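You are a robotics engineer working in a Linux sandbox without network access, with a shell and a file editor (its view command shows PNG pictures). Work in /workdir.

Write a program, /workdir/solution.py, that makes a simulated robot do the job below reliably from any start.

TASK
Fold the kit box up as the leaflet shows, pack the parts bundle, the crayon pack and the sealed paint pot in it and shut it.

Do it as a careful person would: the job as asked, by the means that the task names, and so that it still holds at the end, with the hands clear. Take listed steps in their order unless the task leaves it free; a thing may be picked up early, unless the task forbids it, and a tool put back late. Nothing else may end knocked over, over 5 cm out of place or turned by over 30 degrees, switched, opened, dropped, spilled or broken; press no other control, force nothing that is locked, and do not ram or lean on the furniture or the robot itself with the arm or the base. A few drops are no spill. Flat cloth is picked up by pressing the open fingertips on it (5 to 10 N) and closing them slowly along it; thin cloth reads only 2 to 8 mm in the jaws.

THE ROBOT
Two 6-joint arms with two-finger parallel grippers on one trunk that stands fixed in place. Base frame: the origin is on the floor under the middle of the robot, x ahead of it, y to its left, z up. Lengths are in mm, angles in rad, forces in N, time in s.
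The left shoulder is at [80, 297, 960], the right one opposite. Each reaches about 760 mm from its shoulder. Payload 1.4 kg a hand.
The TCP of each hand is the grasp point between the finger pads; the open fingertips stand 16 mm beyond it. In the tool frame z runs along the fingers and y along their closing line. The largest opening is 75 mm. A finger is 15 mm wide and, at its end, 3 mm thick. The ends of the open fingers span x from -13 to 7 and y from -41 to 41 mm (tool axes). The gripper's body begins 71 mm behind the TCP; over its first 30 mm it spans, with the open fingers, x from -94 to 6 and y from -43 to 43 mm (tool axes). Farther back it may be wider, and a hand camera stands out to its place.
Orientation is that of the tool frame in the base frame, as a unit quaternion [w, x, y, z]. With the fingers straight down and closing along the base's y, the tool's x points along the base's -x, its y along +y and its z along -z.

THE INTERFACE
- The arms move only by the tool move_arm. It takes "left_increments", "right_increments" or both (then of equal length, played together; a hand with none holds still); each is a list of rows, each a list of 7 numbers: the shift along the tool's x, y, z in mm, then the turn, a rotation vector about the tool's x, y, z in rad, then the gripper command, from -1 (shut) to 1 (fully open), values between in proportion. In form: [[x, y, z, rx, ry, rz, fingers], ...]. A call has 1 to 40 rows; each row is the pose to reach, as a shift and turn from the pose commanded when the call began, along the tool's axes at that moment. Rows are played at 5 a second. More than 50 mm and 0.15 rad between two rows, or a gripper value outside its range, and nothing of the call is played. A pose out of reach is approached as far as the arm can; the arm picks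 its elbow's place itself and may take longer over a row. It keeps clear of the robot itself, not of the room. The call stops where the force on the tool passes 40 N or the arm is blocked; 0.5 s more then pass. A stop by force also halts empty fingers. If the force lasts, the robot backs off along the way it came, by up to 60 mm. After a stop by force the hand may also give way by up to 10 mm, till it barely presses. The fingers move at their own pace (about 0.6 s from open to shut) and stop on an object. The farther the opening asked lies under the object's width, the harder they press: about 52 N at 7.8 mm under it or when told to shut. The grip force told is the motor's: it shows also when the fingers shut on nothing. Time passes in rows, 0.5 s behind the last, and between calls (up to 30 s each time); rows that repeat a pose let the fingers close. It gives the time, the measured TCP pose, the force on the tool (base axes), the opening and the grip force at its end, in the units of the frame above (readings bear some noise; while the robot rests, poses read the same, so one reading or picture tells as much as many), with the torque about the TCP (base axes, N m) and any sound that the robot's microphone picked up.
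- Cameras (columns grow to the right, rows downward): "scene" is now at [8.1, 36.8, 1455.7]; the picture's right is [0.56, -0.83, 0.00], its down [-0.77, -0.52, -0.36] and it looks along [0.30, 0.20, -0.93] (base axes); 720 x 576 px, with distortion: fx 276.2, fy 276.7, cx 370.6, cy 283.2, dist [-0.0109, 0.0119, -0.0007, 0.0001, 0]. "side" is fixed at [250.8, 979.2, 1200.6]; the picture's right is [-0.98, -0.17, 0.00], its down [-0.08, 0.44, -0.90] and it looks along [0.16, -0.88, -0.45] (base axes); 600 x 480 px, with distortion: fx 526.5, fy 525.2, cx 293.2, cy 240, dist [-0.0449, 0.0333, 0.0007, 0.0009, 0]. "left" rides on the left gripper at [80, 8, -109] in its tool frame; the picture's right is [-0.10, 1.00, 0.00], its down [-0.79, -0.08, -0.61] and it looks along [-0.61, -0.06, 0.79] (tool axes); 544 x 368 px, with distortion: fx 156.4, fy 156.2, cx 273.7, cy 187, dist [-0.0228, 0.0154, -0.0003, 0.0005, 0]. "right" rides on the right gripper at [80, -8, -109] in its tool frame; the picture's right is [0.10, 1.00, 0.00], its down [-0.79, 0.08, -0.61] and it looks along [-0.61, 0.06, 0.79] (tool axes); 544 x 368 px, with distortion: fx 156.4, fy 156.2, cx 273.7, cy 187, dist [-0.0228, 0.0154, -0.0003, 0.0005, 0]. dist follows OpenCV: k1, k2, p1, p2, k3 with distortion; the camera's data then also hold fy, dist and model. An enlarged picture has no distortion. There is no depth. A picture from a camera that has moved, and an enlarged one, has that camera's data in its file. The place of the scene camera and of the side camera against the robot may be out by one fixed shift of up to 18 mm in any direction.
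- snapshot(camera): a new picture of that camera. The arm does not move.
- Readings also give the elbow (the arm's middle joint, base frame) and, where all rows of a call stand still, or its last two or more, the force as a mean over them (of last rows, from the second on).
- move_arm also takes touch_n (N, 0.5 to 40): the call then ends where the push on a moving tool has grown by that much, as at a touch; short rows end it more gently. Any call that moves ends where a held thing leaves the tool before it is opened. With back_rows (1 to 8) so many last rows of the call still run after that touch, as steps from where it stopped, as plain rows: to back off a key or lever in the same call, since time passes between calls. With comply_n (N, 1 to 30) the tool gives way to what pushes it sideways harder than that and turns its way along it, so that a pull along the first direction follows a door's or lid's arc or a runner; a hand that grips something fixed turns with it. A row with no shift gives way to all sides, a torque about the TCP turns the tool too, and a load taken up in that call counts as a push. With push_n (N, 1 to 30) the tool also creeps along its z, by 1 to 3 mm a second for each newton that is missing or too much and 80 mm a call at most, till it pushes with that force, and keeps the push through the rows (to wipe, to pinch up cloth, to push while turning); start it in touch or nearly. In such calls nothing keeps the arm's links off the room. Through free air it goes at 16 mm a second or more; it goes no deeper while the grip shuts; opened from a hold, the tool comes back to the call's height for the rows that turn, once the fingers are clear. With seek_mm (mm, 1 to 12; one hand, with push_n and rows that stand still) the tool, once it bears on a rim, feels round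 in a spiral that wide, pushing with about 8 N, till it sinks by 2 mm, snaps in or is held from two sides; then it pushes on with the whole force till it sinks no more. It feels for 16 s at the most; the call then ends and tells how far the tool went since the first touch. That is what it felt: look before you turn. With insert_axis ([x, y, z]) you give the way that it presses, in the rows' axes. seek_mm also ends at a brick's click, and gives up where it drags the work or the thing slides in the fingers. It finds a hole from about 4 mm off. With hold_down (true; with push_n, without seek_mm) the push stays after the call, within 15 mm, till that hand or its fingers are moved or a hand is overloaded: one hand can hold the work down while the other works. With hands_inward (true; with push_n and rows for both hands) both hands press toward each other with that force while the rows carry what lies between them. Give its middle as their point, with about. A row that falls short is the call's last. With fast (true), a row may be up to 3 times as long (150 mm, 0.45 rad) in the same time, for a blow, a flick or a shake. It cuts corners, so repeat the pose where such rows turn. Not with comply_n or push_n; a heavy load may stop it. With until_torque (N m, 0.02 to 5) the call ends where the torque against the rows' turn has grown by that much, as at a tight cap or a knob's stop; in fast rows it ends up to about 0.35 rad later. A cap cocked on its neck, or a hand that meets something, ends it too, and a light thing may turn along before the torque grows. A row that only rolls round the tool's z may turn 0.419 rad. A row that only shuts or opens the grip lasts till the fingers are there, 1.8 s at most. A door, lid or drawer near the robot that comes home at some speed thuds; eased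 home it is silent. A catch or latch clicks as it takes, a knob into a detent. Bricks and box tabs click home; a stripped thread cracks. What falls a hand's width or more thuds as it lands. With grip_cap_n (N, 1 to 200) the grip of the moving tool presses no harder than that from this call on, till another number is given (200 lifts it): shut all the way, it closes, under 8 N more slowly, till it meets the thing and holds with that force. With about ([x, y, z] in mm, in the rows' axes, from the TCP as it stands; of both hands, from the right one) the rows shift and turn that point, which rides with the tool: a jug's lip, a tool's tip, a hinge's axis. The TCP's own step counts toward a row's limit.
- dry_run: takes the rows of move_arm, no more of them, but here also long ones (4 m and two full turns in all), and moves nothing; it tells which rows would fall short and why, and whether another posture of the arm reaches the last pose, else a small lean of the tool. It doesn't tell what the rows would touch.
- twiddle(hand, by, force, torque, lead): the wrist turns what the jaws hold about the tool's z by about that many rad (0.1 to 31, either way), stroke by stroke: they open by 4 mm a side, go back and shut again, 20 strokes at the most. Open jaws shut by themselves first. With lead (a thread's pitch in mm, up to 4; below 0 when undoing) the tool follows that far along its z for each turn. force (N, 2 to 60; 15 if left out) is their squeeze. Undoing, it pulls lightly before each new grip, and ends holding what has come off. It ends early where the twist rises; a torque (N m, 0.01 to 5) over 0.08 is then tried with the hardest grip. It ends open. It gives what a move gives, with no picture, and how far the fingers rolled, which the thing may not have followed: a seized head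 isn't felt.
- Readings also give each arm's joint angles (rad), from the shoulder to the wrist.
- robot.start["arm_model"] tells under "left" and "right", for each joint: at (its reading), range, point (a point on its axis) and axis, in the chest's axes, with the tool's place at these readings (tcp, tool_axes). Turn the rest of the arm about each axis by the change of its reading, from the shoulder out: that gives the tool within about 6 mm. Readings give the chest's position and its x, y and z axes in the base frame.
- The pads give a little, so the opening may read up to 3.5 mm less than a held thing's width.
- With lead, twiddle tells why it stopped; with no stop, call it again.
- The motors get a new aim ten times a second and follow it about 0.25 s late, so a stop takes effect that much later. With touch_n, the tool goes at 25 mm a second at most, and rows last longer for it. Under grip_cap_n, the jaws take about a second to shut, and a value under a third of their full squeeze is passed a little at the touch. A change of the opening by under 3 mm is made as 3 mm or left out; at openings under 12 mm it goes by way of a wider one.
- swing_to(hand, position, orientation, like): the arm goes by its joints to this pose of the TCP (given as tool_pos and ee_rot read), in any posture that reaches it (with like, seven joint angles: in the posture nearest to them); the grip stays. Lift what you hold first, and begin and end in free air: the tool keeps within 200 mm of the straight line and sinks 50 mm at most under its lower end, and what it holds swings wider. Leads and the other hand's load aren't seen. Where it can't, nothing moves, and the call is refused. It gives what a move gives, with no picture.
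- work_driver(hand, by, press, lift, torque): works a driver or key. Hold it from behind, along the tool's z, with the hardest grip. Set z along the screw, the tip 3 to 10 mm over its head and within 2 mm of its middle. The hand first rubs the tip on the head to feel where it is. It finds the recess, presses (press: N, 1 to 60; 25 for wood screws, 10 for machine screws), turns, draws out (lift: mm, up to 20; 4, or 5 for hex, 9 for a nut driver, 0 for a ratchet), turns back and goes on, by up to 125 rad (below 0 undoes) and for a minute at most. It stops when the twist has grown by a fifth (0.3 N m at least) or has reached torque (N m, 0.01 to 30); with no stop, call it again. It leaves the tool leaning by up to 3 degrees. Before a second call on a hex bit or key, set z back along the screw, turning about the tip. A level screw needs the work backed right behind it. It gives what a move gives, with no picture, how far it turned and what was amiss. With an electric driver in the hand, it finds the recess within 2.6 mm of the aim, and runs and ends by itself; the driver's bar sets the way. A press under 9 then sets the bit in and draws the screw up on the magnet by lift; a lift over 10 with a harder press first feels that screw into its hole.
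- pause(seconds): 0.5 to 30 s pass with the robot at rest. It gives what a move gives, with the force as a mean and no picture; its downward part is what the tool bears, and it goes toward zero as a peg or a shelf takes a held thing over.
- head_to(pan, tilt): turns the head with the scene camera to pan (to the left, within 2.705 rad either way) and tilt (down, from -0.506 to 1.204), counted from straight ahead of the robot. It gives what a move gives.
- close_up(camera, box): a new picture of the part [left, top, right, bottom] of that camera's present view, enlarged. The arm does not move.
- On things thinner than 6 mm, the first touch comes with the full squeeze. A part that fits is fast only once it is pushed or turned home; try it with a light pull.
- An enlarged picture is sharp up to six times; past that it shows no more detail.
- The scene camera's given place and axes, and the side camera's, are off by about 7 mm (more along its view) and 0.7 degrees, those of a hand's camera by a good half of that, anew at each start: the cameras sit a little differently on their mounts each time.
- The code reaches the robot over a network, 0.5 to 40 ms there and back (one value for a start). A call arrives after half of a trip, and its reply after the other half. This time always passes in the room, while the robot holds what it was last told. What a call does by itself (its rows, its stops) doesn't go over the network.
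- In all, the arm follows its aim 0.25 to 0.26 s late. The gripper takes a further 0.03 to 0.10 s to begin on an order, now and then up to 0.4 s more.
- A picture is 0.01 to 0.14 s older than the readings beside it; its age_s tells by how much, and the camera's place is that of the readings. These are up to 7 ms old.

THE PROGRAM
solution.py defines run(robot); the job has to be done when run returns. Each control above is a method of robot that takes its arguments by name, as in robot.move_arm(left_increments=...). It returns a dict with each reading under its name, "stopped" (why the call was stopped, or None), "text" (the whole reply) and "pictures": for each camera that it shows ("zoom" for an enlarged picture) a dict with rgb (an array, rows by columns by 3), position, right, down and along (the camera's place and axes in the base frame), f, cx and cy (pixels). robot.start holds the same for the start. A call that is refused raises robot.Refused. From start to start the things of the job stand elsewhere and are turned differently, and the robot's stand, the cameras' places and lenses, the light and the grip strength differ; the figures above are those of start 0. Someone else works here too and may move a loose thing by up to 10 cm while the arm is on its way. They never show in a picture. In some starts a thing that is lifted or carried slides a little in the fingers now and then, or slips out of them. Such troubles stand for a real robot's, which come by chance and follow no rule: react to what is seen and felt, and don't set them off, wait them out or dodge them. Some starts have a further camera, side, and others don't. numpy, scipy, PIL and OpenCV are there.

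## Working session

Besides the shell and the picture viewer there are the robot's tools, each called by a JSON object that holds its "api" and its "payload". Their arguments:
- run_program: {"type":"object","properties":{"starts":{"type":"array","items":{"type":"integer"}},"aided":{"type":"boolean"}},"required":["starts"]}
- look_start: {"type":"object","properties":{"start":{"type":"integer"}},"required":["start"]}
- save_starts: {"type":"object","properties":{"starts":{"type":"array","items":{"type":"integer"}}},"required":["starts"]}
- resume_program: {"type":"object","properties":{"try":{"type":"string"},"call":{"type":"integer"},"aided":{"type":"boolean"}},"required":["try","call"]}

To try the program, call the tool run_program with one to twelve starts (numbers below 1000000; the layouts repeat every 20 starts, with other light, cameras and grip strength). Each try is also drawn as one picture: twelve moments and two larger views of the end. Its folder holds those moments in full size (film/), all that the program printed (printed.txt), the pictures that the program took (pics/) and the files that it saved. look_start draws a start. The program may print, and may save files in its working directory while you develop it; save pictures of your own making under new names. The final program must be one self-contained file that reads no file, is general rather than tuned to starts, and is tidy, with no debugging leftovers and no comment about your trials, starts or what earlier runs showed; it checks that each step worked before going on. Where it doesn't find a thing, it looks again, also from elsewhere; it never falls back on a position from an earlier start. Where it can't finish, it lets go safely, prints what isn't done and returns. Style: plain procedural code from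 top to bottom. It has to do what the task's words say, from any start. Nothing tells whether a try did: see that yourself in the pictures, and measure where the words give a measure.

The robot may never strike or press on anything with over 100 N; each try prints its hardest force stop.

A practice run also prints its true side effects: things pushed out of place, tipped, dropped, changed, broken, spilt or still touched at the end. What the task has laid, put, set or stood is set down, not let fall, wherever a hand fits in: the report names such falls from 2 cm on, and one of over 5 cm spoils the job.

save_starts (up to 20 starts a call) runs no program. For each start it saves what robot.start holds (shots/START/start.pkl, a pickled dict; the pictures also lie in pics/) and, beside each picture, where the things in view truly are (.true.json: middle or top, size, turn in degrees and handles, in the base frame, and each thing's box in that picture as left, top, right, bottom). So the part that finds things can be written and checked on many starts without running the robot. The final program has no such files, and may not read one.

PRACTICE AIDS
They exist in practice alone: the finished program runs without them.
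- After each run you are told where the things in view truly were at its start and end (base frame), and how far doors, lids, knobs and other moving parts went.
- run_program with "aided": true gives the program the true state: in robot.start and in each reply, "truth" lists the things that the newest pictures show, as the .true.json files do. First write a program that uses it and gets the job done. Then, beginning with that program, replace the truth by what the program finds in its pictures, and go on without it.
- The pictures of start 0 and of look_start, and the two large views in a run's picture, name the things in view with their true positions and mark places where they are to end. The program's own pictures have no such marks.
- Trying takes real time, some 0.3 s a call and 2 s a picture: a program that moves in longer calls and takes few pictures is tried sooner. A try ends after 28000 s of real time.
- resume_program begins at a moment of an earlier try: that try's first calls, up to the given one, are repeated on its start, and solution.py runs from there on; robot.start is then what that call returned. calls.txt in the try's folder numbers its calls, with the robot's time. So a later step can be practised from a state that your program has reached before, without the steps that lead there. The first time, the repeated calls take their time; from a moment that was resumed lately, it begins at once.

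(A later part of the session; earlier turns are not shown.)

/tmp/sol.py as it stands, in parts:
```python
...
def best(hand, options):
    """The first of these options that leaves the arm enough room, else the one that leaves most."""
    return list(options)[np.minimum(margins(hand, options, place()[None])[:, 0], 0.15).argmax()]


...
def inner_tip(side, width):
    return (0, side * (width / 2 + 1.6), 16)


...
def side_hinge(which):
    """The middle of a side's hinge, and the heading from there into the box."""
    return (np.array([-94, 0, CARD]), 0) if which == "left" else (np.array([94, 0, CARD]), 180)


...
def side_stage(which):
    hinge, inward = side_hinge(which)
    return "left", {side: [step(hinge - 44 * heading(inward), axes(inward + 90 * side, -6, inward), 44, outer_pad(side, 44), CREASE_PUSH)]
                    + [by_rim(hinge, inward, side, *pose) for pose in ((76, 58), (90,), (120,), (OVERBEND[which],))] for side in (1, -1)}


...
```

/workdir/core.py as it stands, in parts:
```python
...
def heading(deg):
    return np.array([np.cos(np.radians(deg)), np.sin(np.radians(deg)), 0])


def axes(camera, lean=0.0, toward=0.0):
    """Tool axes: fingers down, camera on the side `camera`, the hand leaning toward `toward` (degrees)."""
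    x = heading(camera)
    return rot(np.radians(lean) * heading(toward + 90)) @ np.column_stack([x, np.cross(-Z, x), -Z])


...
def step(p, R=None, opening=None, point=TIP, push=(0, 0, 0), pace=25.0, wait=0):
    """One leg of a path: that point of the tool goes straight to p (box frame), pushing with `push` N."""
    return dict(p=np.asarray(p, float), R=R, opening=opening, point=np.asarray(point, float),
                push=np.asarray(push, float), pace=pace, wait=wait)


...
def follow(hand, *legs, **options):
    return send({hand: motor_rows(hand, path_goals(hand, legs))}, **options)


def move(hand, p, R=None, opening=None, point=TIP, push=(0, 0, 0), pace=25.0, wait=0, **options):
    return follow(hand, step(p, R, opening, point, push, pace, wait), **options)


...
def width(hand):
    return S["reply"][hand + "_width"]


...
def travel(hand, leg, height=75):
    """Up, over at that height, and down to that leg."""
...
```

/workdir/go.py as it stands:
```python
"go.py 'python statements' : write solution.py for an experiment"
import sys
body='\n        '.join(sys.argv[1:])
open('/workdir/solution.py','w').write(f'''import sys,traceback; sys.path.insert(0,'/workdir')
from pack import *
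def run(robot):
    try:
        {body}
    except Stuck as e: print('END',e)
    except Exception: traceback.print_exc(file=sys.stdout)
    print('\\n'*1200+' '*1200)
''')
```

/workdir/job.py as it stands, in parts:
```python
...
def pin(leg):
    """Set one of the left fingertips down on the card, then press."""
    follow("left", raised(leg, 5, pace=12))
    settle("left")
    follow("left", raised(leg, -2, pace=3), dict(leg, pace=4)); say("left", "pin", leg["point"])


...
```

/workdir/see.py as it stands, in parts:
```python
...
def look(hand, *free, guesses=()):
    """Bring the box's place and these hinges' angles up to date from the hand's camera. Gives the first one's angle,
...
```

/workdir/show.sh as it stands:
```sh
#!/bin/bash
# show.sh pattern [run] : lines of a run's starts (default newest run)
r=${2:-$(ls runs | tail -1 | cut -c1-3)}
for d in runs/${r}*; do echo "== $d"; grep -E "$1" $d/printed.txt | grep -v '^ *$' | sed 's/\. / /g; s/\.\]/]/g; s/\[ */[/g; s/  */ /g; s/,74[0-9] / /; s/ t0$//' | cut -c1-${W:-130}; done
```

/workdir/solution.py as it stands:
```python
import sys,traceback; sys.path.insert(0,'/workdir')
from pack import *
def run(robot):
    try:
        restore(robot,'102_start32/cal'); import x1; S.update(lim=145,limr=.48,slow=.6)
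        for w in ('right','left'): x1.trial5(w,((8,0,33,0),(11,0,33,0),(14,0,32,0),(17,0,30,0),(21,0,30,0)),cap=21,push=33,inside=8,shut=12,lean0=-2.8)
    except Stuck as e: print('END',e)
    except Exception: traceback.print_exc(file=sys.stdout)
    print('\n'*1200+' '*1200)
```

```bash
cd /workdir; cat see.py
```

```text
from core import *
told = lambda *a: S.get('told', lambda *a: None)(*a)  #dev

# The kit box in its own frame (u across, v toward the lid), measured flat: each panel's parent, a point
# of its hinge, the heading in which it lies from that hinge, and its outline.
CARD, SIDE = 2.7, 37.2


def mirrored(outline):
    return [(-u, v) for u, v in outline[::-1]]


def both(outline):
    return outline + mirrored(outline)


PANELS = {
    "base": (None, (0, 0), 0, both([(94.3, -81.5), (94.3, 81.5)])),
    "front wall": ("base", (0, -81.5), -90, both([(95.4, -118.7), (95.4, -87), (94.3, -81.5)])),
    "wall top": ("front wall", (0, -118.7), -90, both([(91, -125.4), (91.4, -118.7)])),
    "inner wall": ("wall top", (0, -125.4), -90,
                   both([(34.3, -160), (36, -162.8), (67.9, -162.8), (69.3, -160), (88.5, -160), (91, -125.4)])),
    "back wall": ("base", (0, 81.5), 90, both([(94.3, 81.5), (94.3, 118.5)])),
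    "lid": ("back wall", (0, 118.5), 90, both([(90.3, 118.5), (90.3, 271.8)])),
    "flap": ("lid", (0, 271.8), 90, both([(84.8, 271.8), (73.4, 301.4)])),
}
for name, parent, (u, v), lies, outline in (
        ("side", "base", (94, 0), 0, [(94, -79), (131.2, -79), (131.2, 79), (94, 79)]),
        ("front ear", "side", (113, -78.1), -90, [(97.4, -78.1), (97.4, -125.2), (119, -125.2), (129.4, -105.4), (129.4, -78.1)]),
        ("back ear", "side", (113, 78.1), 90, [(129.4, 78.1), (129.4, 103.1), (119, 123), (97.7, 123), (97.7, 78.1)]),
        ("wing", "lid", (89.4, 195), 0,
         [(89.4, 125.3), (99, 128.9), (109.5, 140.3), (118.9, 157.5), (118.9, 254.5), (89.4, 266.1)])):
    PANELS["right " + name] = (parent.replace("side", "right side"), (u, v), lies, outline)
    PANELS["left " + name] = (parent.replace("side", "left side"), (-u, v), 180 - lies, mirrored(outline))

CELL = 4
HEAD_DOUBT = (18, 0.012)

# The table's tint, and the tints of all that lies on it against the table's.
BLUE = (-0.145, -0.14, 4.9)
TINTS = {"table": (0, 0), "board": (-0.03, 0.26), "white": (0.165, 0.2), "card": (0.315, 0.44),
         "yellow": (0.22, 0.9), "orange": (0.75, 0.65)}


def tray_pose(tilt, rise=0):
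    """Rotation and shift of the tray, tipped back by `tilt`, with the back wall rising by `rise` from the lid (degrees)."""
    R, wall = rot(-np.radians(tilt) * X), rot(-np.radians(rise) * X)
    return R, [0, 118.5, CARD / 2] - 37 * wall @ Y - R @ [0, 81.5, CARD / 2]


def panel_pose(name, angles):
    """Rotation and shift that take a panel from the flat blank to where these hinge angles (degrees) put it."""
    parent, (u, v), lies, _ = PANELS[name]
    if parent is None:
        return tray_pose(angles.get("tilt", 0), max(0, angles.get("tilt", 0) - max(0, angles.get("back wall", 0))))
    R0, t0 = panel_pose(parent, angles)
    R, hinge = rot(np.radians(angles.get(name, 0)) * heading(lies - 90)), np.array([u, v, CARD / 2])
    return R0 @ R, t0 + R0 @ (hinge - R @ hinge)


def project(cam, points):
    d = np.asarray(points, float) - cam["position"]
    depth = np.maximum(d @ cam["along"], 1.0)
    x, y = d @ cam["right"] / depth, d @ cam["down"] / depth
    k1, k2, p1, p2, k3 = cam.get("dist", np.zeros(5))
    r2 = np.minimum(x * x + y * y, 6.0)
    k = 1 + r2 * (k1 + r2 * (k2 + r2 * k3))
    x, y = x * k + 2 * p1 * x * y + p2 * (r2 + 2 * x * x), y * k + 2 * p2 * x * y + p1 * (r2 + 2 * y * y)
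    return np.stack([cam["cx"] + cam["f"] * x, cam["cy"] + cam.get("fy", cam["f"]) * y], axis=-1)


def carried(cam, R, t):
    """The camera's data after the rigid motion x -> R x + t."""
    return dict(cam, position=R @ cam["position"] + t, **{k: R @ cam[k] for k in ("right", "down", "along")})


def hand_picture(hand, box=None):
    """A picture of the hand's camera, with the camera's data in the tool's frame."""
    robot = S["robot"]
    cam = robot.close_up(camera=hand, box=box)["pictures"]["zoom"] if box else robot.snapshot(camera=hand)["pictures"][hand]
    p, R = chain(hand, read_joints(hand))[:2]
    cam = carried(cam, R.T, -R.T @ p)
    return dict(cam, position=S["eye"].get(hand, cam["position"]))


def in_box_frame(hand, cam):
    p, R = to_box(*chain(hand, true_joints(hand))[:2])
    return carried(cam, R, p)


def find_eye(hand):
    """Place the hand's camera against the fingers, from the open fingertips seen over the card."""
    cam = hand_picture(hand, [194, 122, 354, 230])
    half = S["reply"][hand + "_width"] / 2 + 0.85
    tips, seen = np.array([[5, -half, 16], [5, half, 16]]), []
    along, across = np.meshgrid(np.arange(-18, 16, 0.125), np.arange(-16, 16, 0.125), indexing="ij")
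    for tip in tips:
        at = project(cam, tip)
        up = unit(at - project(cam, tip + [0, np.sign(tip[1]) * 1.5, -15])) * cam["f"] / 145
        side = np.array([-up[1], up[0]])
        grid = at + along[..., None] * up + across[..., None] * side
        patch = map_coordinates(cam["rgb"][..., 0].astype(np.float32), [grid[..., 1], grid[..., 0]], order=1)
        patch = cv2.GaussianBlur(patch, (0, 0), 1.5)
        dark = (patch < np.percentile(patch, [3, 70]).mean()).astype(np.uint8)
        count, labels = cv2.connectedComponents(cv2.morphologyEx(dark, cv2.MORPH_OPEN, np.ones((9, 9))))
        finger = labels == 1 + np.argmax(np.bincount(labels[:16].ravel(), minlength=count + 1)[1:])
        top = np.nonzero(finger.any(axis=1))[0].max(initial=12)
        middle = np.nonzero(finger[top - 10:top - 4])[1].mean()
        seen.append(at + along[top, 0] * up + (middle * 0.125 - 16) * side)
    fit = least_squares(lambda d: (project(cam, tips - d) - seen).ravel(), np.zeros(3))
    if np.abs(fit.fun).max() * 145 / cam["f"] < 1.2 and np.abs(fit.x).max() < 16:
        S["eye"][hand] = cam["position"] + fit.x


def silhouette(cam, angles):
    """Points on the box's outline as this camera sees it: their panels, flat places and edge directions."""
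    mask = np.zeros(cam["rgb"].shape[:2], np.uint8)
    names, places, ways = [], [], []
    for name, (_, _, _, outline) in PANELS.items():
        R, t = panel_pose(name, angles)
        eye, flat, ring = R.T @ (cam["position"] - t), np.pad(outline, ((0, 0), (0, 1))), []
        for a, b in zip(flat, np.roll(flat, -1, axis=0)):
            length, across = np.linalg.norm(b - a), np.cross(b - a, Z)
            rim_shows = across @ (eye - a) * (across @ (a - flat.mean(axis=0))) > 0
            a, b = np.array([a, b]) + CARD * Z * ((eye[2] > 0) != rim_shows)
            ring += list(np.linspace(a, b, int(length / 20) + 2))
            for s in np.linspace(3, length - 3, int(length / 6)) if length > 12 else []:
                names.append(name), places.append(a + (b - a) * s / length), ways.append((b - a) / length)
        cv2.fillPoly(mask, [np.clip(project(cam, np.array(ring) @ R.T + t), -4000, 4000).round().astype(np.int32)], 1)
    names, places, ways = np.array(names), np.array(places), np.array(ways)
    points = folded(names, places, angles)
    at = project(cam, points)
    way = project(cam, folded(names, places + ways, angles)) - at
    normal = way[:, ::-1] * [1, -1] / np.maximum(np.linalg.norm(way, axis=1, keepdims=True), 1e-6)
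    reach = 2 + 3 * cam["f"] / np.linalg.norm(points - cam["position"], axis=1, keepdims=True)
    ahead, behind = (map_coordinates(mask, (at + s * reach * normal).T[::-1], order=0, cval=1) for s in (1, -1))
    keep = (ahead != behind) & ((points - cam["position"]) @ cam["along"] > 30)
    return names[keep], places[keep], (ways * np.where(ahead, -1, 1)[:, None])[keep]


def folded(names, places, angles):
    points = np.empty_like(places)
    for name in set(names):
        R, t = panel_pose(name, angles)
        points[names == name] = places[names == name] @ R.T + t
    return points


def fit_box(cam, angles, unknown=(), doubt=(1.2, 0.008)):
    """Fit the box's outline to the edges of the card in a picture; folded hinges may be a little off, unknown ones far,
    and the camera's height and tilt by `doubt`.

    Gives the box's turn and shift, its hinge angles, and a count of the outline's points that lie on an edge."""
    picture = cv2.GaussianBlur(cam["rgb"].astype(np.float32), (0, 0), 0.7)
    brown = cv2.morphologyEx(picture[..., 0] - picture[..., 2], cv2.MORPH_CLOSE, np.ones((5, 5)))
    free = [name for name in PANELS if name in unknown or angles.get(name, 0)]
    x = np.zeros(6 + len(free))
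    spread = np.array([40, 40, *doubt, doubt[1], 0.2] + [0.3 if name in unknown else 0.04 for name in free])

    def state(x):
        R = rot(x[3:6])
        return carried(cam, R.T, -R.T @ x[:3]), {**angles, **{n: angles.get(n, 0) + np.degrees(a) for n, a in zip(free, x[6:])}}

    def pixels(x, places):
        view, now = state(x)
        return project(view, folded(names, places, now))

    for reach in (24, 12, 6, 3, 2):
        view, now = state(x)
        names, places, ways = silhouette(view, now)
        if len(names) < 8:
            return rot(x[3:6]), x[:3], now, 0
        at = pixels(x, places)
        way = pixels(x, places + ways) - at
        normal = way[:, ::-1] * [1, -1] / np.linalg.norm(way, axis=1, keepdims=True)
        scale = cam["f"] / ((folded(names, places, now) - view["position"]) @ view["along"])
        half = max(3, int(reach * np.median(scale)))
        steps = np.arange(-half - 2, half + 2.1, 0.5)
        profile = map_coordinates(brown, (at[:, None] + normal[:, None] * steps[:, None]).T[::-1], order=1, cval=np.nan).T
        drop, steps = np.nan_to_num(profile[:, :-4] - profile[:, 4:]), steps[2:-2]
        best = np.clip(np.argmax(drop * (1 - 0.3 * np.abs(steps) / half), axis=1), 1, len(steps) - 2)
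        before, peak, after = (drop[np.arange(len(best)), best + k] for k in (-1, 0, 1))
        fine = np.clip(0.25 * (before - after) / np.minimum(before - 2 * peak + after, -1e-6), -0.5, 0.5)
        edge = at + normal * (steps[best] + fine)[:, None]
        for _ in range(4):
            at = pixels(x, places)
            miss = ((edge - at) * normal).sum(axis=1)
            slope = np.array([((pixels(x + d, places) - at) * normal).sum(axis=1) * 1e4 for d in np.eye(len(x)) * 1e-4]).T
            weight = (peak > 22) / (1 + (miss / (scale * max(0.6, reach / 3))) ** 2) ** 2 / max(1.0, reach / 3) ** 2
            stiff = np.diag(spread ** -2.0)
            x = x + np.linalg.solve(slope.T @ (slope * weight[:, None]) + stiff, slope.T @ (weight * miss) - stiff @ x)
    good = (peak > 22) & (np.abs(miss) < np.maximum(scale, 0.8))
    crowd = (np.linalg.norm(at[:, None] - at, axis=2) < 7 * scale[:, None]).sum(axis=1)
    share = np.minimum(1, 3 / crowd) * np.isfinite(profile).all(axis=1)
    return rot(x[3:6]), x[:3], state(x)[1], int(share @ np.where(good, 1, -0.25))


def top_view(cam, centre, half, height, cell):
    """The picture as seen from straight above on the plane at that height: rows along u, columns along v."""
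    u, v = np.meshgrid(*[c + np.arange(-half, half, cell) for c in centre[:2]], indexing="ij")
    at = project(cam, np.stack([u, v, np.full(u.shape, height)], axis=-1)).astype(np.float32)
    return cv2.remap(cam["rgb"], at[..., 0], at[..., 1], cv2.INTER_LINEAR)


def tints(rgb):
    """Red over green, green over blue, and brightness, as logarithms."""
    r, g, b = np.log(cv2.GaussianBlur(rgb.astype(np.float32), (0, 0), 0.8) + 8).transpose(2, 0, 1)
    return np.stack([r - g, g - b, g], axis=-1)


def colours(cam, centre, half, height=0.0, cell=1, dimmest=0.1):
    """Which cells of the top view have each of the colours, judged against the table's blue, as is the dimmest white."""
    whole = tints(cam["rgb"]).reshape(-1, 3)
    blue = whole[(whole[:, 0] + whole[:, 1] < -0.2) & (whole[:, 1] < -0.02)]
    tint = tints(top_view(cam, centre, half, height, cell)) - (np.median(blue, axis=0) if len(blue) > 500 else BLUE)
    nearest = np.linalg.norm(tint[..., None, :2] - list(TINTS.values()), axis=-1).argmin(axis=-1)
    return {name: (nearest == k) & (tint[..., 2] > (dimmest if name == "white" else -1.0)) for k, name in enumerate(TINTS)}


def corners(angles):
    """Each panel's corners, with the box folded to these angles."""
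    return [np.pad(outline, ((0, 0), (0, 1))) @ R.T + t for name, (_, _, _, outline) in PANELS.items()
            for R, t in [panel_pose(name, angles)]]


def search_box(cam, angles, within, turns):
    """The turn and shift with which the box's outline best parts card from table, and how well it does."""
    half = 360
    seen = colours(cam, np.zeros(3), half + within, cell=CELL)
    image = np.float32(seen["card"]) - (seen["table"] | seen["board"])
    eye, band, found = cam["position"], np.ones((7, 7)), []
    for turn in np.radians(turns):
        mask = np.zeros((2 * half // CELL,) * 2, np.float32)
        for points in corners(angles):
            points = points @ rot(turn * Z).T
            flat = eye[:2] + (points - eye)[:, :2] * eye[2] / np.maximum(eye[2] - points[:, 2:], 0.3 * eye[2])
            cv2.fillPoly(mask, [((flat[:, ::-1] + half) / CELL).round().astype(np.int32)], 1)
        match = cv2.matchTemplate(image, 2 * mask - cv2.erode(mask, band) - cv2.dilate(mask, band), cv2.TM_CCORR)
        found.append((match.max(), turn, *(np.array(np.unravel_index(match.argmax(), match.shape)) * CELL - within)))
    score, turn, u, v = max(found)
    return rot(turn * Z), np.array([u, v, 0.0]), score


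def find_box(cam, angles, free=(), **more):
    """Fit the box where it is believed to be, and also where its colour is, in case it has been moved."""
    fit = fit_box(cam, angles, free, **more)
    R0, t0, _ = search_box(cam, angles, 120, range(-36, 37, 6))
    if np.linalg.norm(t0 - fit[1]) + 150 * np.linalg.norm(rotvec(R0.T @ fit[0])) > 18:
        R, t, found, count = fit_box(carried(cam, R0.T, -R0.T @ t0), angles, free, **more)
        if count > 1.15 * fit[3] + 5:
            return R0 @ R, t0 + R0 @ t, found, count
    return fit


def shift_box(R, t):
    RB, tB = S["box"]
    S["box"] = (RB @ rot(Z * rotvec(R)[2]), tB + RB @ (t * [1, 1, 0]))


def look(hand, *free, guesses=()):
    """Bring the box's place and these hinges' angles up to date from the hand's camera. Gives the first one's angle,
    for which the fit also starts from the guesses."""
    picture = hand_picture(hand)
    R, t, angles, count = find_box(in_box_frame(hand, picture), S["angle"], free)
    fits = [(R, t, angles, count)]
    for guess in guesses:
        R1, t1, angles, count = fit_box(carried(in_box_frame(hand, picture), R.T, -R.T @ t), {**S["angle"], free[0]: guess}, free)
        fits.append((R @ R1, t + R @ t1, angles, count - 3))
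    R, t, angles, count = max(fits, key=lambda fit: fit[3])
    told(hand, picture, free, guesses, fits)  #dev
    if count >= 15:
        shift_box(R, t)
        S["angle"] = angles
    elif free:
        raise Stuck("the box is not to be seen")
    return angles[free[0]] if free else None


def scene_picture(box=None):
    """A picture of the head's camera, with the camera's data in the box's frame."""
    robot = S["robot"]
    cam = robot.close_up(camera="scene", box=box)["pictures"]["zoom"] if box else robot.snapshot(camera="scene")["pictures"]["scene"]
    return in_scene_frame(cam)


def in_scene_frame(cam):
    RB, tB = S["box"]
    return carried(carried(cam, *S["head error"]), RB.T, -RB.T @ tB)


def spot_box():
    """With both arms parked, the head's camera finds the box anywhere before the robot. Gives the picture, and the
    box's pose as seen in it."""
    for hand in HANDS:
        park(hand)
    for pan in (0.15, 0.7, -0.4):
        S["reply"] = S["robot"].head_to(pan=pan, tilt=1.05)
        raw = S["robot"].snapshot(camera="scene")["pictures"]["scene"]
        S["box"] = (np.eye(3), np.array([400, 120, TABLE]))
        shift_box(*search_box(in_scene_frame(raw), S["angle"], 320, range(0, 360, 5))[:2])
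        R, t, _, count = fit_box(in_scene_frame(raw), S["angle"], doubt=HEAD_DOUBT)
        pose = to_base(t, R)
        shift_box(R, t)
        if count >= 40:
            return raw, pose
    raise Stuck("the box is not to be seen")


def map_table(raw):
    """Maps of the table: the distance to the leaflet and the board of goods, and the distance inside its edge."""
    seen = colours(carried(carried(raw, *S["head error"]), np.eye(3), -TABLE * Z), np.array([500, 0]), 700, cell=CELL)
    blank = np.zeros(seen["table"].shape, np.uint8)
    for points in corners({}):
        cv2.fillPoly(blank, [cells(S["box"][1] + points @ S["box"][0].T)[:, ::-1].round().astype(np.int32)], 1)
    blank[:int(cells(np.array([215, 0]))[0])] = 1
    blank = cv2.dilate(blank, np.ones((3, 3))) > 0
    things = np.uint8((seen["white"] | seen["board"] | seen["yellow"]) & ~blank)
    things = cv2.morphologyEx(cv2.morphologyEx(things, cv2.MORPH_OPEN, np.ones((3, 3))), cv2.MORPH_CLOSE, np.ones((9, 9)))
    table = cv2.morphologyEx(things | seen["table"] | blank, cv2.MORPH_CLOSE, np.ones((5, 5)))
    depth = lambda mask: CELL * (cv2.distanceTransform(mask, cv2.DIST_L2, 5) - cv2.distanceTransform(1 - mask, cv2.DIST_L2, 5))
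    S.update(clear=-depth(things), table=depth(table))


def cells(points):
    return (points[..., :2] - [-200, -700]) / CELL


def lookup(name, points):
    """A map's values at these points of the base frame."""
    return map_coordinates(S[name], np.moveaxis(cells(points), -1, 0), order=1, mode="nearest")


def fit_arms(looks, box):
    """The joints' offsets and the box's place that explain where the cameras saw the tools."""
    def misses(x):
        RB, rows = rot(Z * x[3]) @ box[0], []
        for hand, q, p, R in looks:
            p1, R1 = chain(hand, q + x[4:].reshape(2, 6)[HANDS.index(hand)])[:2]
            rows += [p1 - box[1] - x[:3] - RB @ p, 150 * rotvec(R1 @ (RB @ R).T)]
        return np.concatenate(rows + [x[:4] / [12, 12, 3, 0.03], x[4:] / np.tile([0.025, 0.03, 0.03, 0.04, 0.04, 0.06], 2)])

    fit = least_squares(misses, np.zeros(16), loss="soft_l1", f_scale=2.0)
    S["box"] = (rot(Z * fit.x[3]) @ box[0], box[1] + fit.x[:3])
    for hand, offset in zip(HANDS, fit.x[4:].reshape(2, 6)):
        S["goal"][hand] = S["goal"][hand] + offset - S["offset"][hand]
        S["offset"][hand] = offset
    return np.abs(fit.fun[:-16]).max()


def calibrate():
    """Both hands look at the flat blank from several postures, which tells how arms and cameras differ from their readings."""
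    S["head error"] = (np.eye(3), np.zeros(3))
    spot_box()
    box, looks, miss = S["box"], [], 0
    views = {"right": (((0, 0, 45), 0, 0, 0), ((-40, 40, 50), -50, 10, 60), ((0, -40, 45), 50, 10, -60)),
             "left": (((0, 0, 45), 0, 0, 0), ((-30, -30, 45), 60, 22, 150), ((40, -30, 45), -60, 22, -90),
                      ((10, 20, 50), -10, 25, 0))}
    for hand in ("right", "left"):
        for p, turn, lean, way in views[hand]:
            back, far = toward_shoulder(hand, p)
            R = rot(np.radians(lean) * heading(back + way + 90)) @ axes(back + turn, np.clip((far - 420) / 4, 0, 35), back)
            leg = step(p + max(0, far - 565) * heading(back), R, 75)
            if hand not in S["eye"] or not any(seen[0] == hand for seen in looks):
                travel(hand, leg)
            elif margins(hand, {0: [leg]}, place()[None]).min() > 0:
                follow(hand, dict(leg, wait=1))
            if hand not in S["eye"]:
                find_eye(hand)
            R, t, _, count = find_box(in_box_frame(hand, hand_picture(hand)), {}, doubt=(7.5, 0.05))
            if count >= 50 and hand in S["eye"]:
                tcp, tool = to_box(*chain(hand, true_joints(hand))[:2])
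                looks.append((hand, read_joints(hand), R.T @ (tcp - t), R.T @ tool))
                miss = fit_arms(looks, box)
            else:
                shift_box(R, t)
            print("  cal", hand[0], count, t, "%.1f" % miss, S["eye"].get(hand))  #dev
        park(hand)
    true = S["box"]
    raw, (t, R) = spot_box()
    if len(looks) < 5 or miss > 8 or np.linalg.norm(S["box"][1] - box[1]) + 150 * np.linalg.norm(rotvec(box[0].T @ S["box"][0])) > 10:
        raise Stuck("the looks at the blank don't agree")
    S["head error"], S["box"] = (true[0] @ R.T, true[1] - true[0] @ R.T @ t), true
    map_table(raw)


def place():
    """The box's x, y and heading (degrees)."""
    return np.array([*S["box"][1][:2], np.degrees(rotvec(S["box"][0])[2])])


def frames(places):
    return rot(np.radians(places[:, 2:]) * Z), np.column_stack([places[:, :2], np.full(len(places), S["box"][1][2])])


def margins(hand, options, places):
    """For each option's legs and each place of the box: the least room to the joints' limits, the robot's shelf and the
    things on the table (rad, or 100 mm)."""
    (RB, tB), rooms = frames(places), []
    for legs in options.values():
        R = RB[:, None] @ [leg["R"] for leg in legs]
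        tips = tB[:, None] + [leg["p"] for leg in legs] @ RB.swapaxes(1, 2)
        p = tips - np.einsum("nmij,mj->nmi", R, [leg["point"] for leg in legs])
        balls = p[:, :, None] + HAND_BALLS[:, :3] @ R.swapaxes(2, 3)
        gap = (np.hypot(*np.maximum(balls[..., ::2] - SHELF, 0).T).T - HAND_BALLS[:, 3]).min(axis=2)
        gap += [2 * leg["push"][2] for leg in legs]
        if "clear" in S:
            gap = np.minimum(gap, lookup("clear", tips) + 0.6 * (tips[..., 2] - TABLE) - 8)
        rooms.append(np.minimum(solve(hand, p, R)[1], gap / 100).min(axis=1))
    return np.array(rooms)
```

```bash
cd /workdir; cat > x2.py <<'EOF'
from pack import *
def cr(which,inside=5,push=25,cap=19,leans=((24,12),(36,12)),lean0=-3.3,shut=9,lim=1.0,low=None,go=True):
    hinge,inward=side_hinge(which); side=best(*side_stage(which))
    R = lambda lean: axes(inward + 90 * side, lean, inward)
    tip = lambda w=None: inner_tip(side, width("left") if w is None else w)
    spot, span, down = hinge + inside * heading(inward), SIDE + inside - 3.2, np.array((0,0,-push))
    S['lim'],S['limr']=122*lim,0.39*lim
    if go:
        travel("left", step(hinge + 55 * Z, axes(inward + 90 * side), 46, inner_tip(side, 46)))
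        look("left")
    print('--',which,inside,push,cap)
    pin(step(spot, R(lean0), span + 7, tip(span + 7), down))
    follow("left", *[step(spot, None, span + k, tip(span + max(k, 0)), down, wait=2 * (k == -9)) for k in (3.7, 0.4, -3, -9)], grip_cap_n=cap); say("left", "squeezed g%.0f"%S['reply']['left_grip_force'], tip())
    for lean,pace in leans:
        move("left", spot, R(lean), span-shut, tip(), down if low is None or lean<20 else -low*Z, pace=pace); say("left", f"crease {lean} g%.0f"%S['reply']['left_grip_force'], tip())
    held = width("left") > span - 7.7
    follow("left", step(spot, None, None, tip(), pace=10), step(spot + 16 * Z, None, None, tip(), pace=8)); say("left", "up", tip())
    follow("left", step(spot + 16 * Z, R(0), 50, tip(50), pace=20)); say("left", "held %d"%held, tip())
    S['lim'],S['limr']=122,0.39
def hard(which,**k): cr(which,**{**dict(inside=8,push=33,cap=21,leans=((8,12),(14,0.6)),lean0=-2.8,shut=12,lim=1.2),**k})
EOF
python3 go.py "import x2; restore(robot,'102_start32/cal')" "x2.hard('right'); x2.cr('right'); x2.cr('right')" "x2.hard('left'); x2.cr('left'); x2.cr('left')"; ls runs | tail -3; ls runs/102*start32 | head -20
```

```text
118_start32
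119_start32
120_start32
cal.pkl
calls.txt
fail101.pkl
fail117.pkl
fail49.pkl
fail66.pkl
fail84.pkl
film
film.png
look040.pkl
look057.pkl
look075.pkl
look092.pkl
look110.pkl
pics
printed.txt
solution.py
```

{"api": "resume_program", "payload": {"try": "102_start32", "call": 36, "aided": true}}

```text
start 32: the program ran to its end; ended at 241 s after 87 calls; force stops 0; side effects: none; picture: runs/121_start32/film.png
truly, at the start (base frame, mm): kit box middle [363.0, 231.0, 741.0], turned 13.0 degrees; parts bundle middle [544.0, -62.0, 755.0], turned 130.0 degrees; kit box inside top [363.0, 233.0, 743.0], turned 13.0 degrees; crayon pack middle [605.0, -11.0, 755.0], turned 130.0 degrees; sealed paint pot middle [666.0, 41.0, 759.0], turned 130.0 degrees; kit box left side middle [253.0, 207.0, 741.0], turned to 0.0 degrees (shut 90.0, open 0.0); kit box back wall middle [342.0, 329.0, 741.0], turned to -0.0 degrees (shut 90.0, open 0.0); kit box left back ear middle [232.0, 304.0, 741.0], turned to 0.0 degrees (shut 90.0, open 0.0); kit box front wall middle [385.0, 133.0, 741.0], turned to -0.0 degrees (shut 90.0, open 0.0); kit box inner wall middle [394.0, 91.0, 741.0], turned to 0.0 degrees (shut 90.0, open 0.0); kit box left front ear middle [276.0, 108.0, 741.0], turned to 0.0 degrees (shut 90.0, open 0.0); kit box wall top middle [390.0, 112.0, 741.0], turned to 0.0 degrees (shut 90.0, open 0.0); kit box right side middle [473.0, 255.0, 741.0], turned to 0.0 degrees (shut 90.0, open 0.0); kit box lid middle [321.0, 422.0, 741.0], turned to 0.0 degrees (shut 90.0, open 0.0); kit box left lid wing middle [219.0, 402.0, 741.0], turned to 0.0 degrees (shut 90.0, open 0.0); kit box right back ear middle [451.0, 352.0, 741.0], turned to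 0.0 degrees (shut 90.0, open 0.0)
truly, at the end (base frame, mm): kit box middle [365.0, 231.0, 741.0], turned 13.0 degrees; parts bundle middle [544.0, -62.0, 755.0], turned 130.0 degrees; kit box inside top [365.0, 233.0, 743.0], turned 13.0 degrees; crayon pack middle [605.0, -11.0, 755.0], turned 130.0 degrees; sealed paint pot middle [666.0, 41.0, 759.0], turned 130.0 degrees; kit box left side middle [258.0, 206.0, 751.0], turned to 31.7 degrees (shut 90.0, open 0.0); kit box left back ear middle [236.0, 303.0, 751.0], turned to 0.3 degrees (shut 90.0, open 0.0); kit box left front ear middle [282.0, 108.0, 751.0], turned to 0.3 degrees (shut 90.0, open 0.0); kit box front wall middle [388.0, 133.0, 742.0], turned to 0.3 degrees (shut 90.0, open 0.0); kit box back wall middle [342.0, 329.0, 742.0], turned to 0.0 degrees (shut 90.0, open 0.0); kit box wall top middle [393.0, 112.0, 742.0], turned to -0.0 degrees (shut 90.0, open 0.0); kit box inner wall middle [398.0, 91.0, 742.0], turned to -0.0 degrees (shut 90.0, open 0.0); kit box left lid wing middle [219.0, 400.0, 742.0], turned to 0.0 degrees (shut 90.0, open 0.0); kit box right side middle [474.0, 257.0, 747.0], turned to 17.1 degrees (shut 90.0, open 0.0); kit box lid middle [321.0, 421.0, 742.0], turned to -0.0 degrees (shut 90.0, open 0.0); kit box right back ear middle [451.0, 353.0, 747.0], turned to 0.1 degrees (shut 90.0, open 0.0)
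truly, parts that move: kit box left side turns from 90 (shut) to 0 (open) degrees: 0 at the start, 0 to 61.7 on the way, 31.7 at the end; kit box back wall turns from 90 (shut) to 0 (open) degrees: -0 at the start, -0 to 0.2 on the way, 0 at the end; kit box left back ear turns from 90 (shut) to 0 (open) degrees: 0 at the start, 0 to 0.3 on the way, 0.3 at the end; kit box front wall turns from 90 (shut) to 0 (open) degrees: -0 at the start, -0 to 0.4 on the way, 0.3 at the end; kit box inner wall turns from 90 (shut) to 0 (open) degrees: 0 at the start, 0 to 0 on the way, -0 at the end; kit box left front ear turns from 90 (shut) to 0 (open) degrees: 0 at the start, 0 to 0.4 on the way, 0.3 at the end; kit box wall top turns from 90 (shut) to 0 (open) degrees: 0 at the start, 0 to 0 on the way, -0 at the end; kit box right side turns from 90 (shut) to 0 (open) degrees: 0 at the start, 0 to 42 on the way, 17.1 at the end
w28.8 LS=32 box 365,231,741 13 t0
held 1 l [-88.5  -1.2  19.3] lean [0. 0.] F [ 4. -2. -2.] w50.0
```

```bash
cd /workdir; ./show.sh '^--|crease|held|!|END'
```

```text
== runs/121_start32
-- right 8 33 21
crease 8 g18 l [79.8 3.3 -2 ] lean [-7 -0] F [4 -1 27] w41.4 RS=13
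crease 14 g0 l [83.3 4.3 -3.8] lean [-13 -1] F [4 0 26] w29.5 RS=1 box 363,231 13
held 0 l [85.6 1.4 19.2] lean [0 -0] F [-6 2 1] w50.4 
-- right 5 25 19
crease 24 g0 l [85.5 3 -0.1] lean [-22 -1] F [3 0 17] w29.2 RS=4 box 363,231 13
crease 36 g0 l [84.8 3.5 -0.5] lean [-35 -0] F [-2 2 22] w28.8 
held 0 l [87.5 -0 18.5] lean [0 -0] F [-6 1 0] w49.7 
-- right 5 25 19
crease 24 g14 l [88.3 2.6 1 ] lean [-23 -0] F [6 -1 15] w32.4 RS=30
crease 36 g15 l [87.2 2.8 0.7] lean [-35 -0] F [2 1 18] w32.4 RS=42
held 1 l [87.5 0 18.9] lean [0 -0] F [-9 1 1] w50.0 
-- left 8 33 21
crease 8 g18 l [-91 2.3 -0.8] lean [9 -1] F [-4 0 30] w41.0 LS=13
crease 14 g20 l [-90.2 1.3 0.2] lean [15 -0] F [-3 1 31] w40.3 LS=20
held 1 l [-86.1 -1.9 18.2] lean [0 0] F [6 -3 -3] w50.4 
-- left 5 25 19
crease 24 g7 l [-95.1 -1.6 2.6] lean [25 0] F [-6 0 26] w33.8 LS=31
crease 36 g13 l [-94.4 -1.6 2.4] lean [37 0] F [-7 -0 26] w32.8 LS=43
held 1 l [-89.2 -0.8 19.2] lean [0 0] F [2 -2 -0] w50.4 
-- left 5 25 19
crease 24 g13 l [-94.8 -0.8 2.2] lean [25 0] F [-5 1 25] w32.8 LS=48
crease 36 g15 l [-94.1 -1.2 1.8] lean [37 0] F [-2 -1 26] w32.0 LS=60
 ! stopped in row 5 (left hand): the held thing left the tool; the commanded p []
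held 1 l [-88.5 -1.2 19.3] lean [0 0] F [4 -2 -2] w50.0 
```

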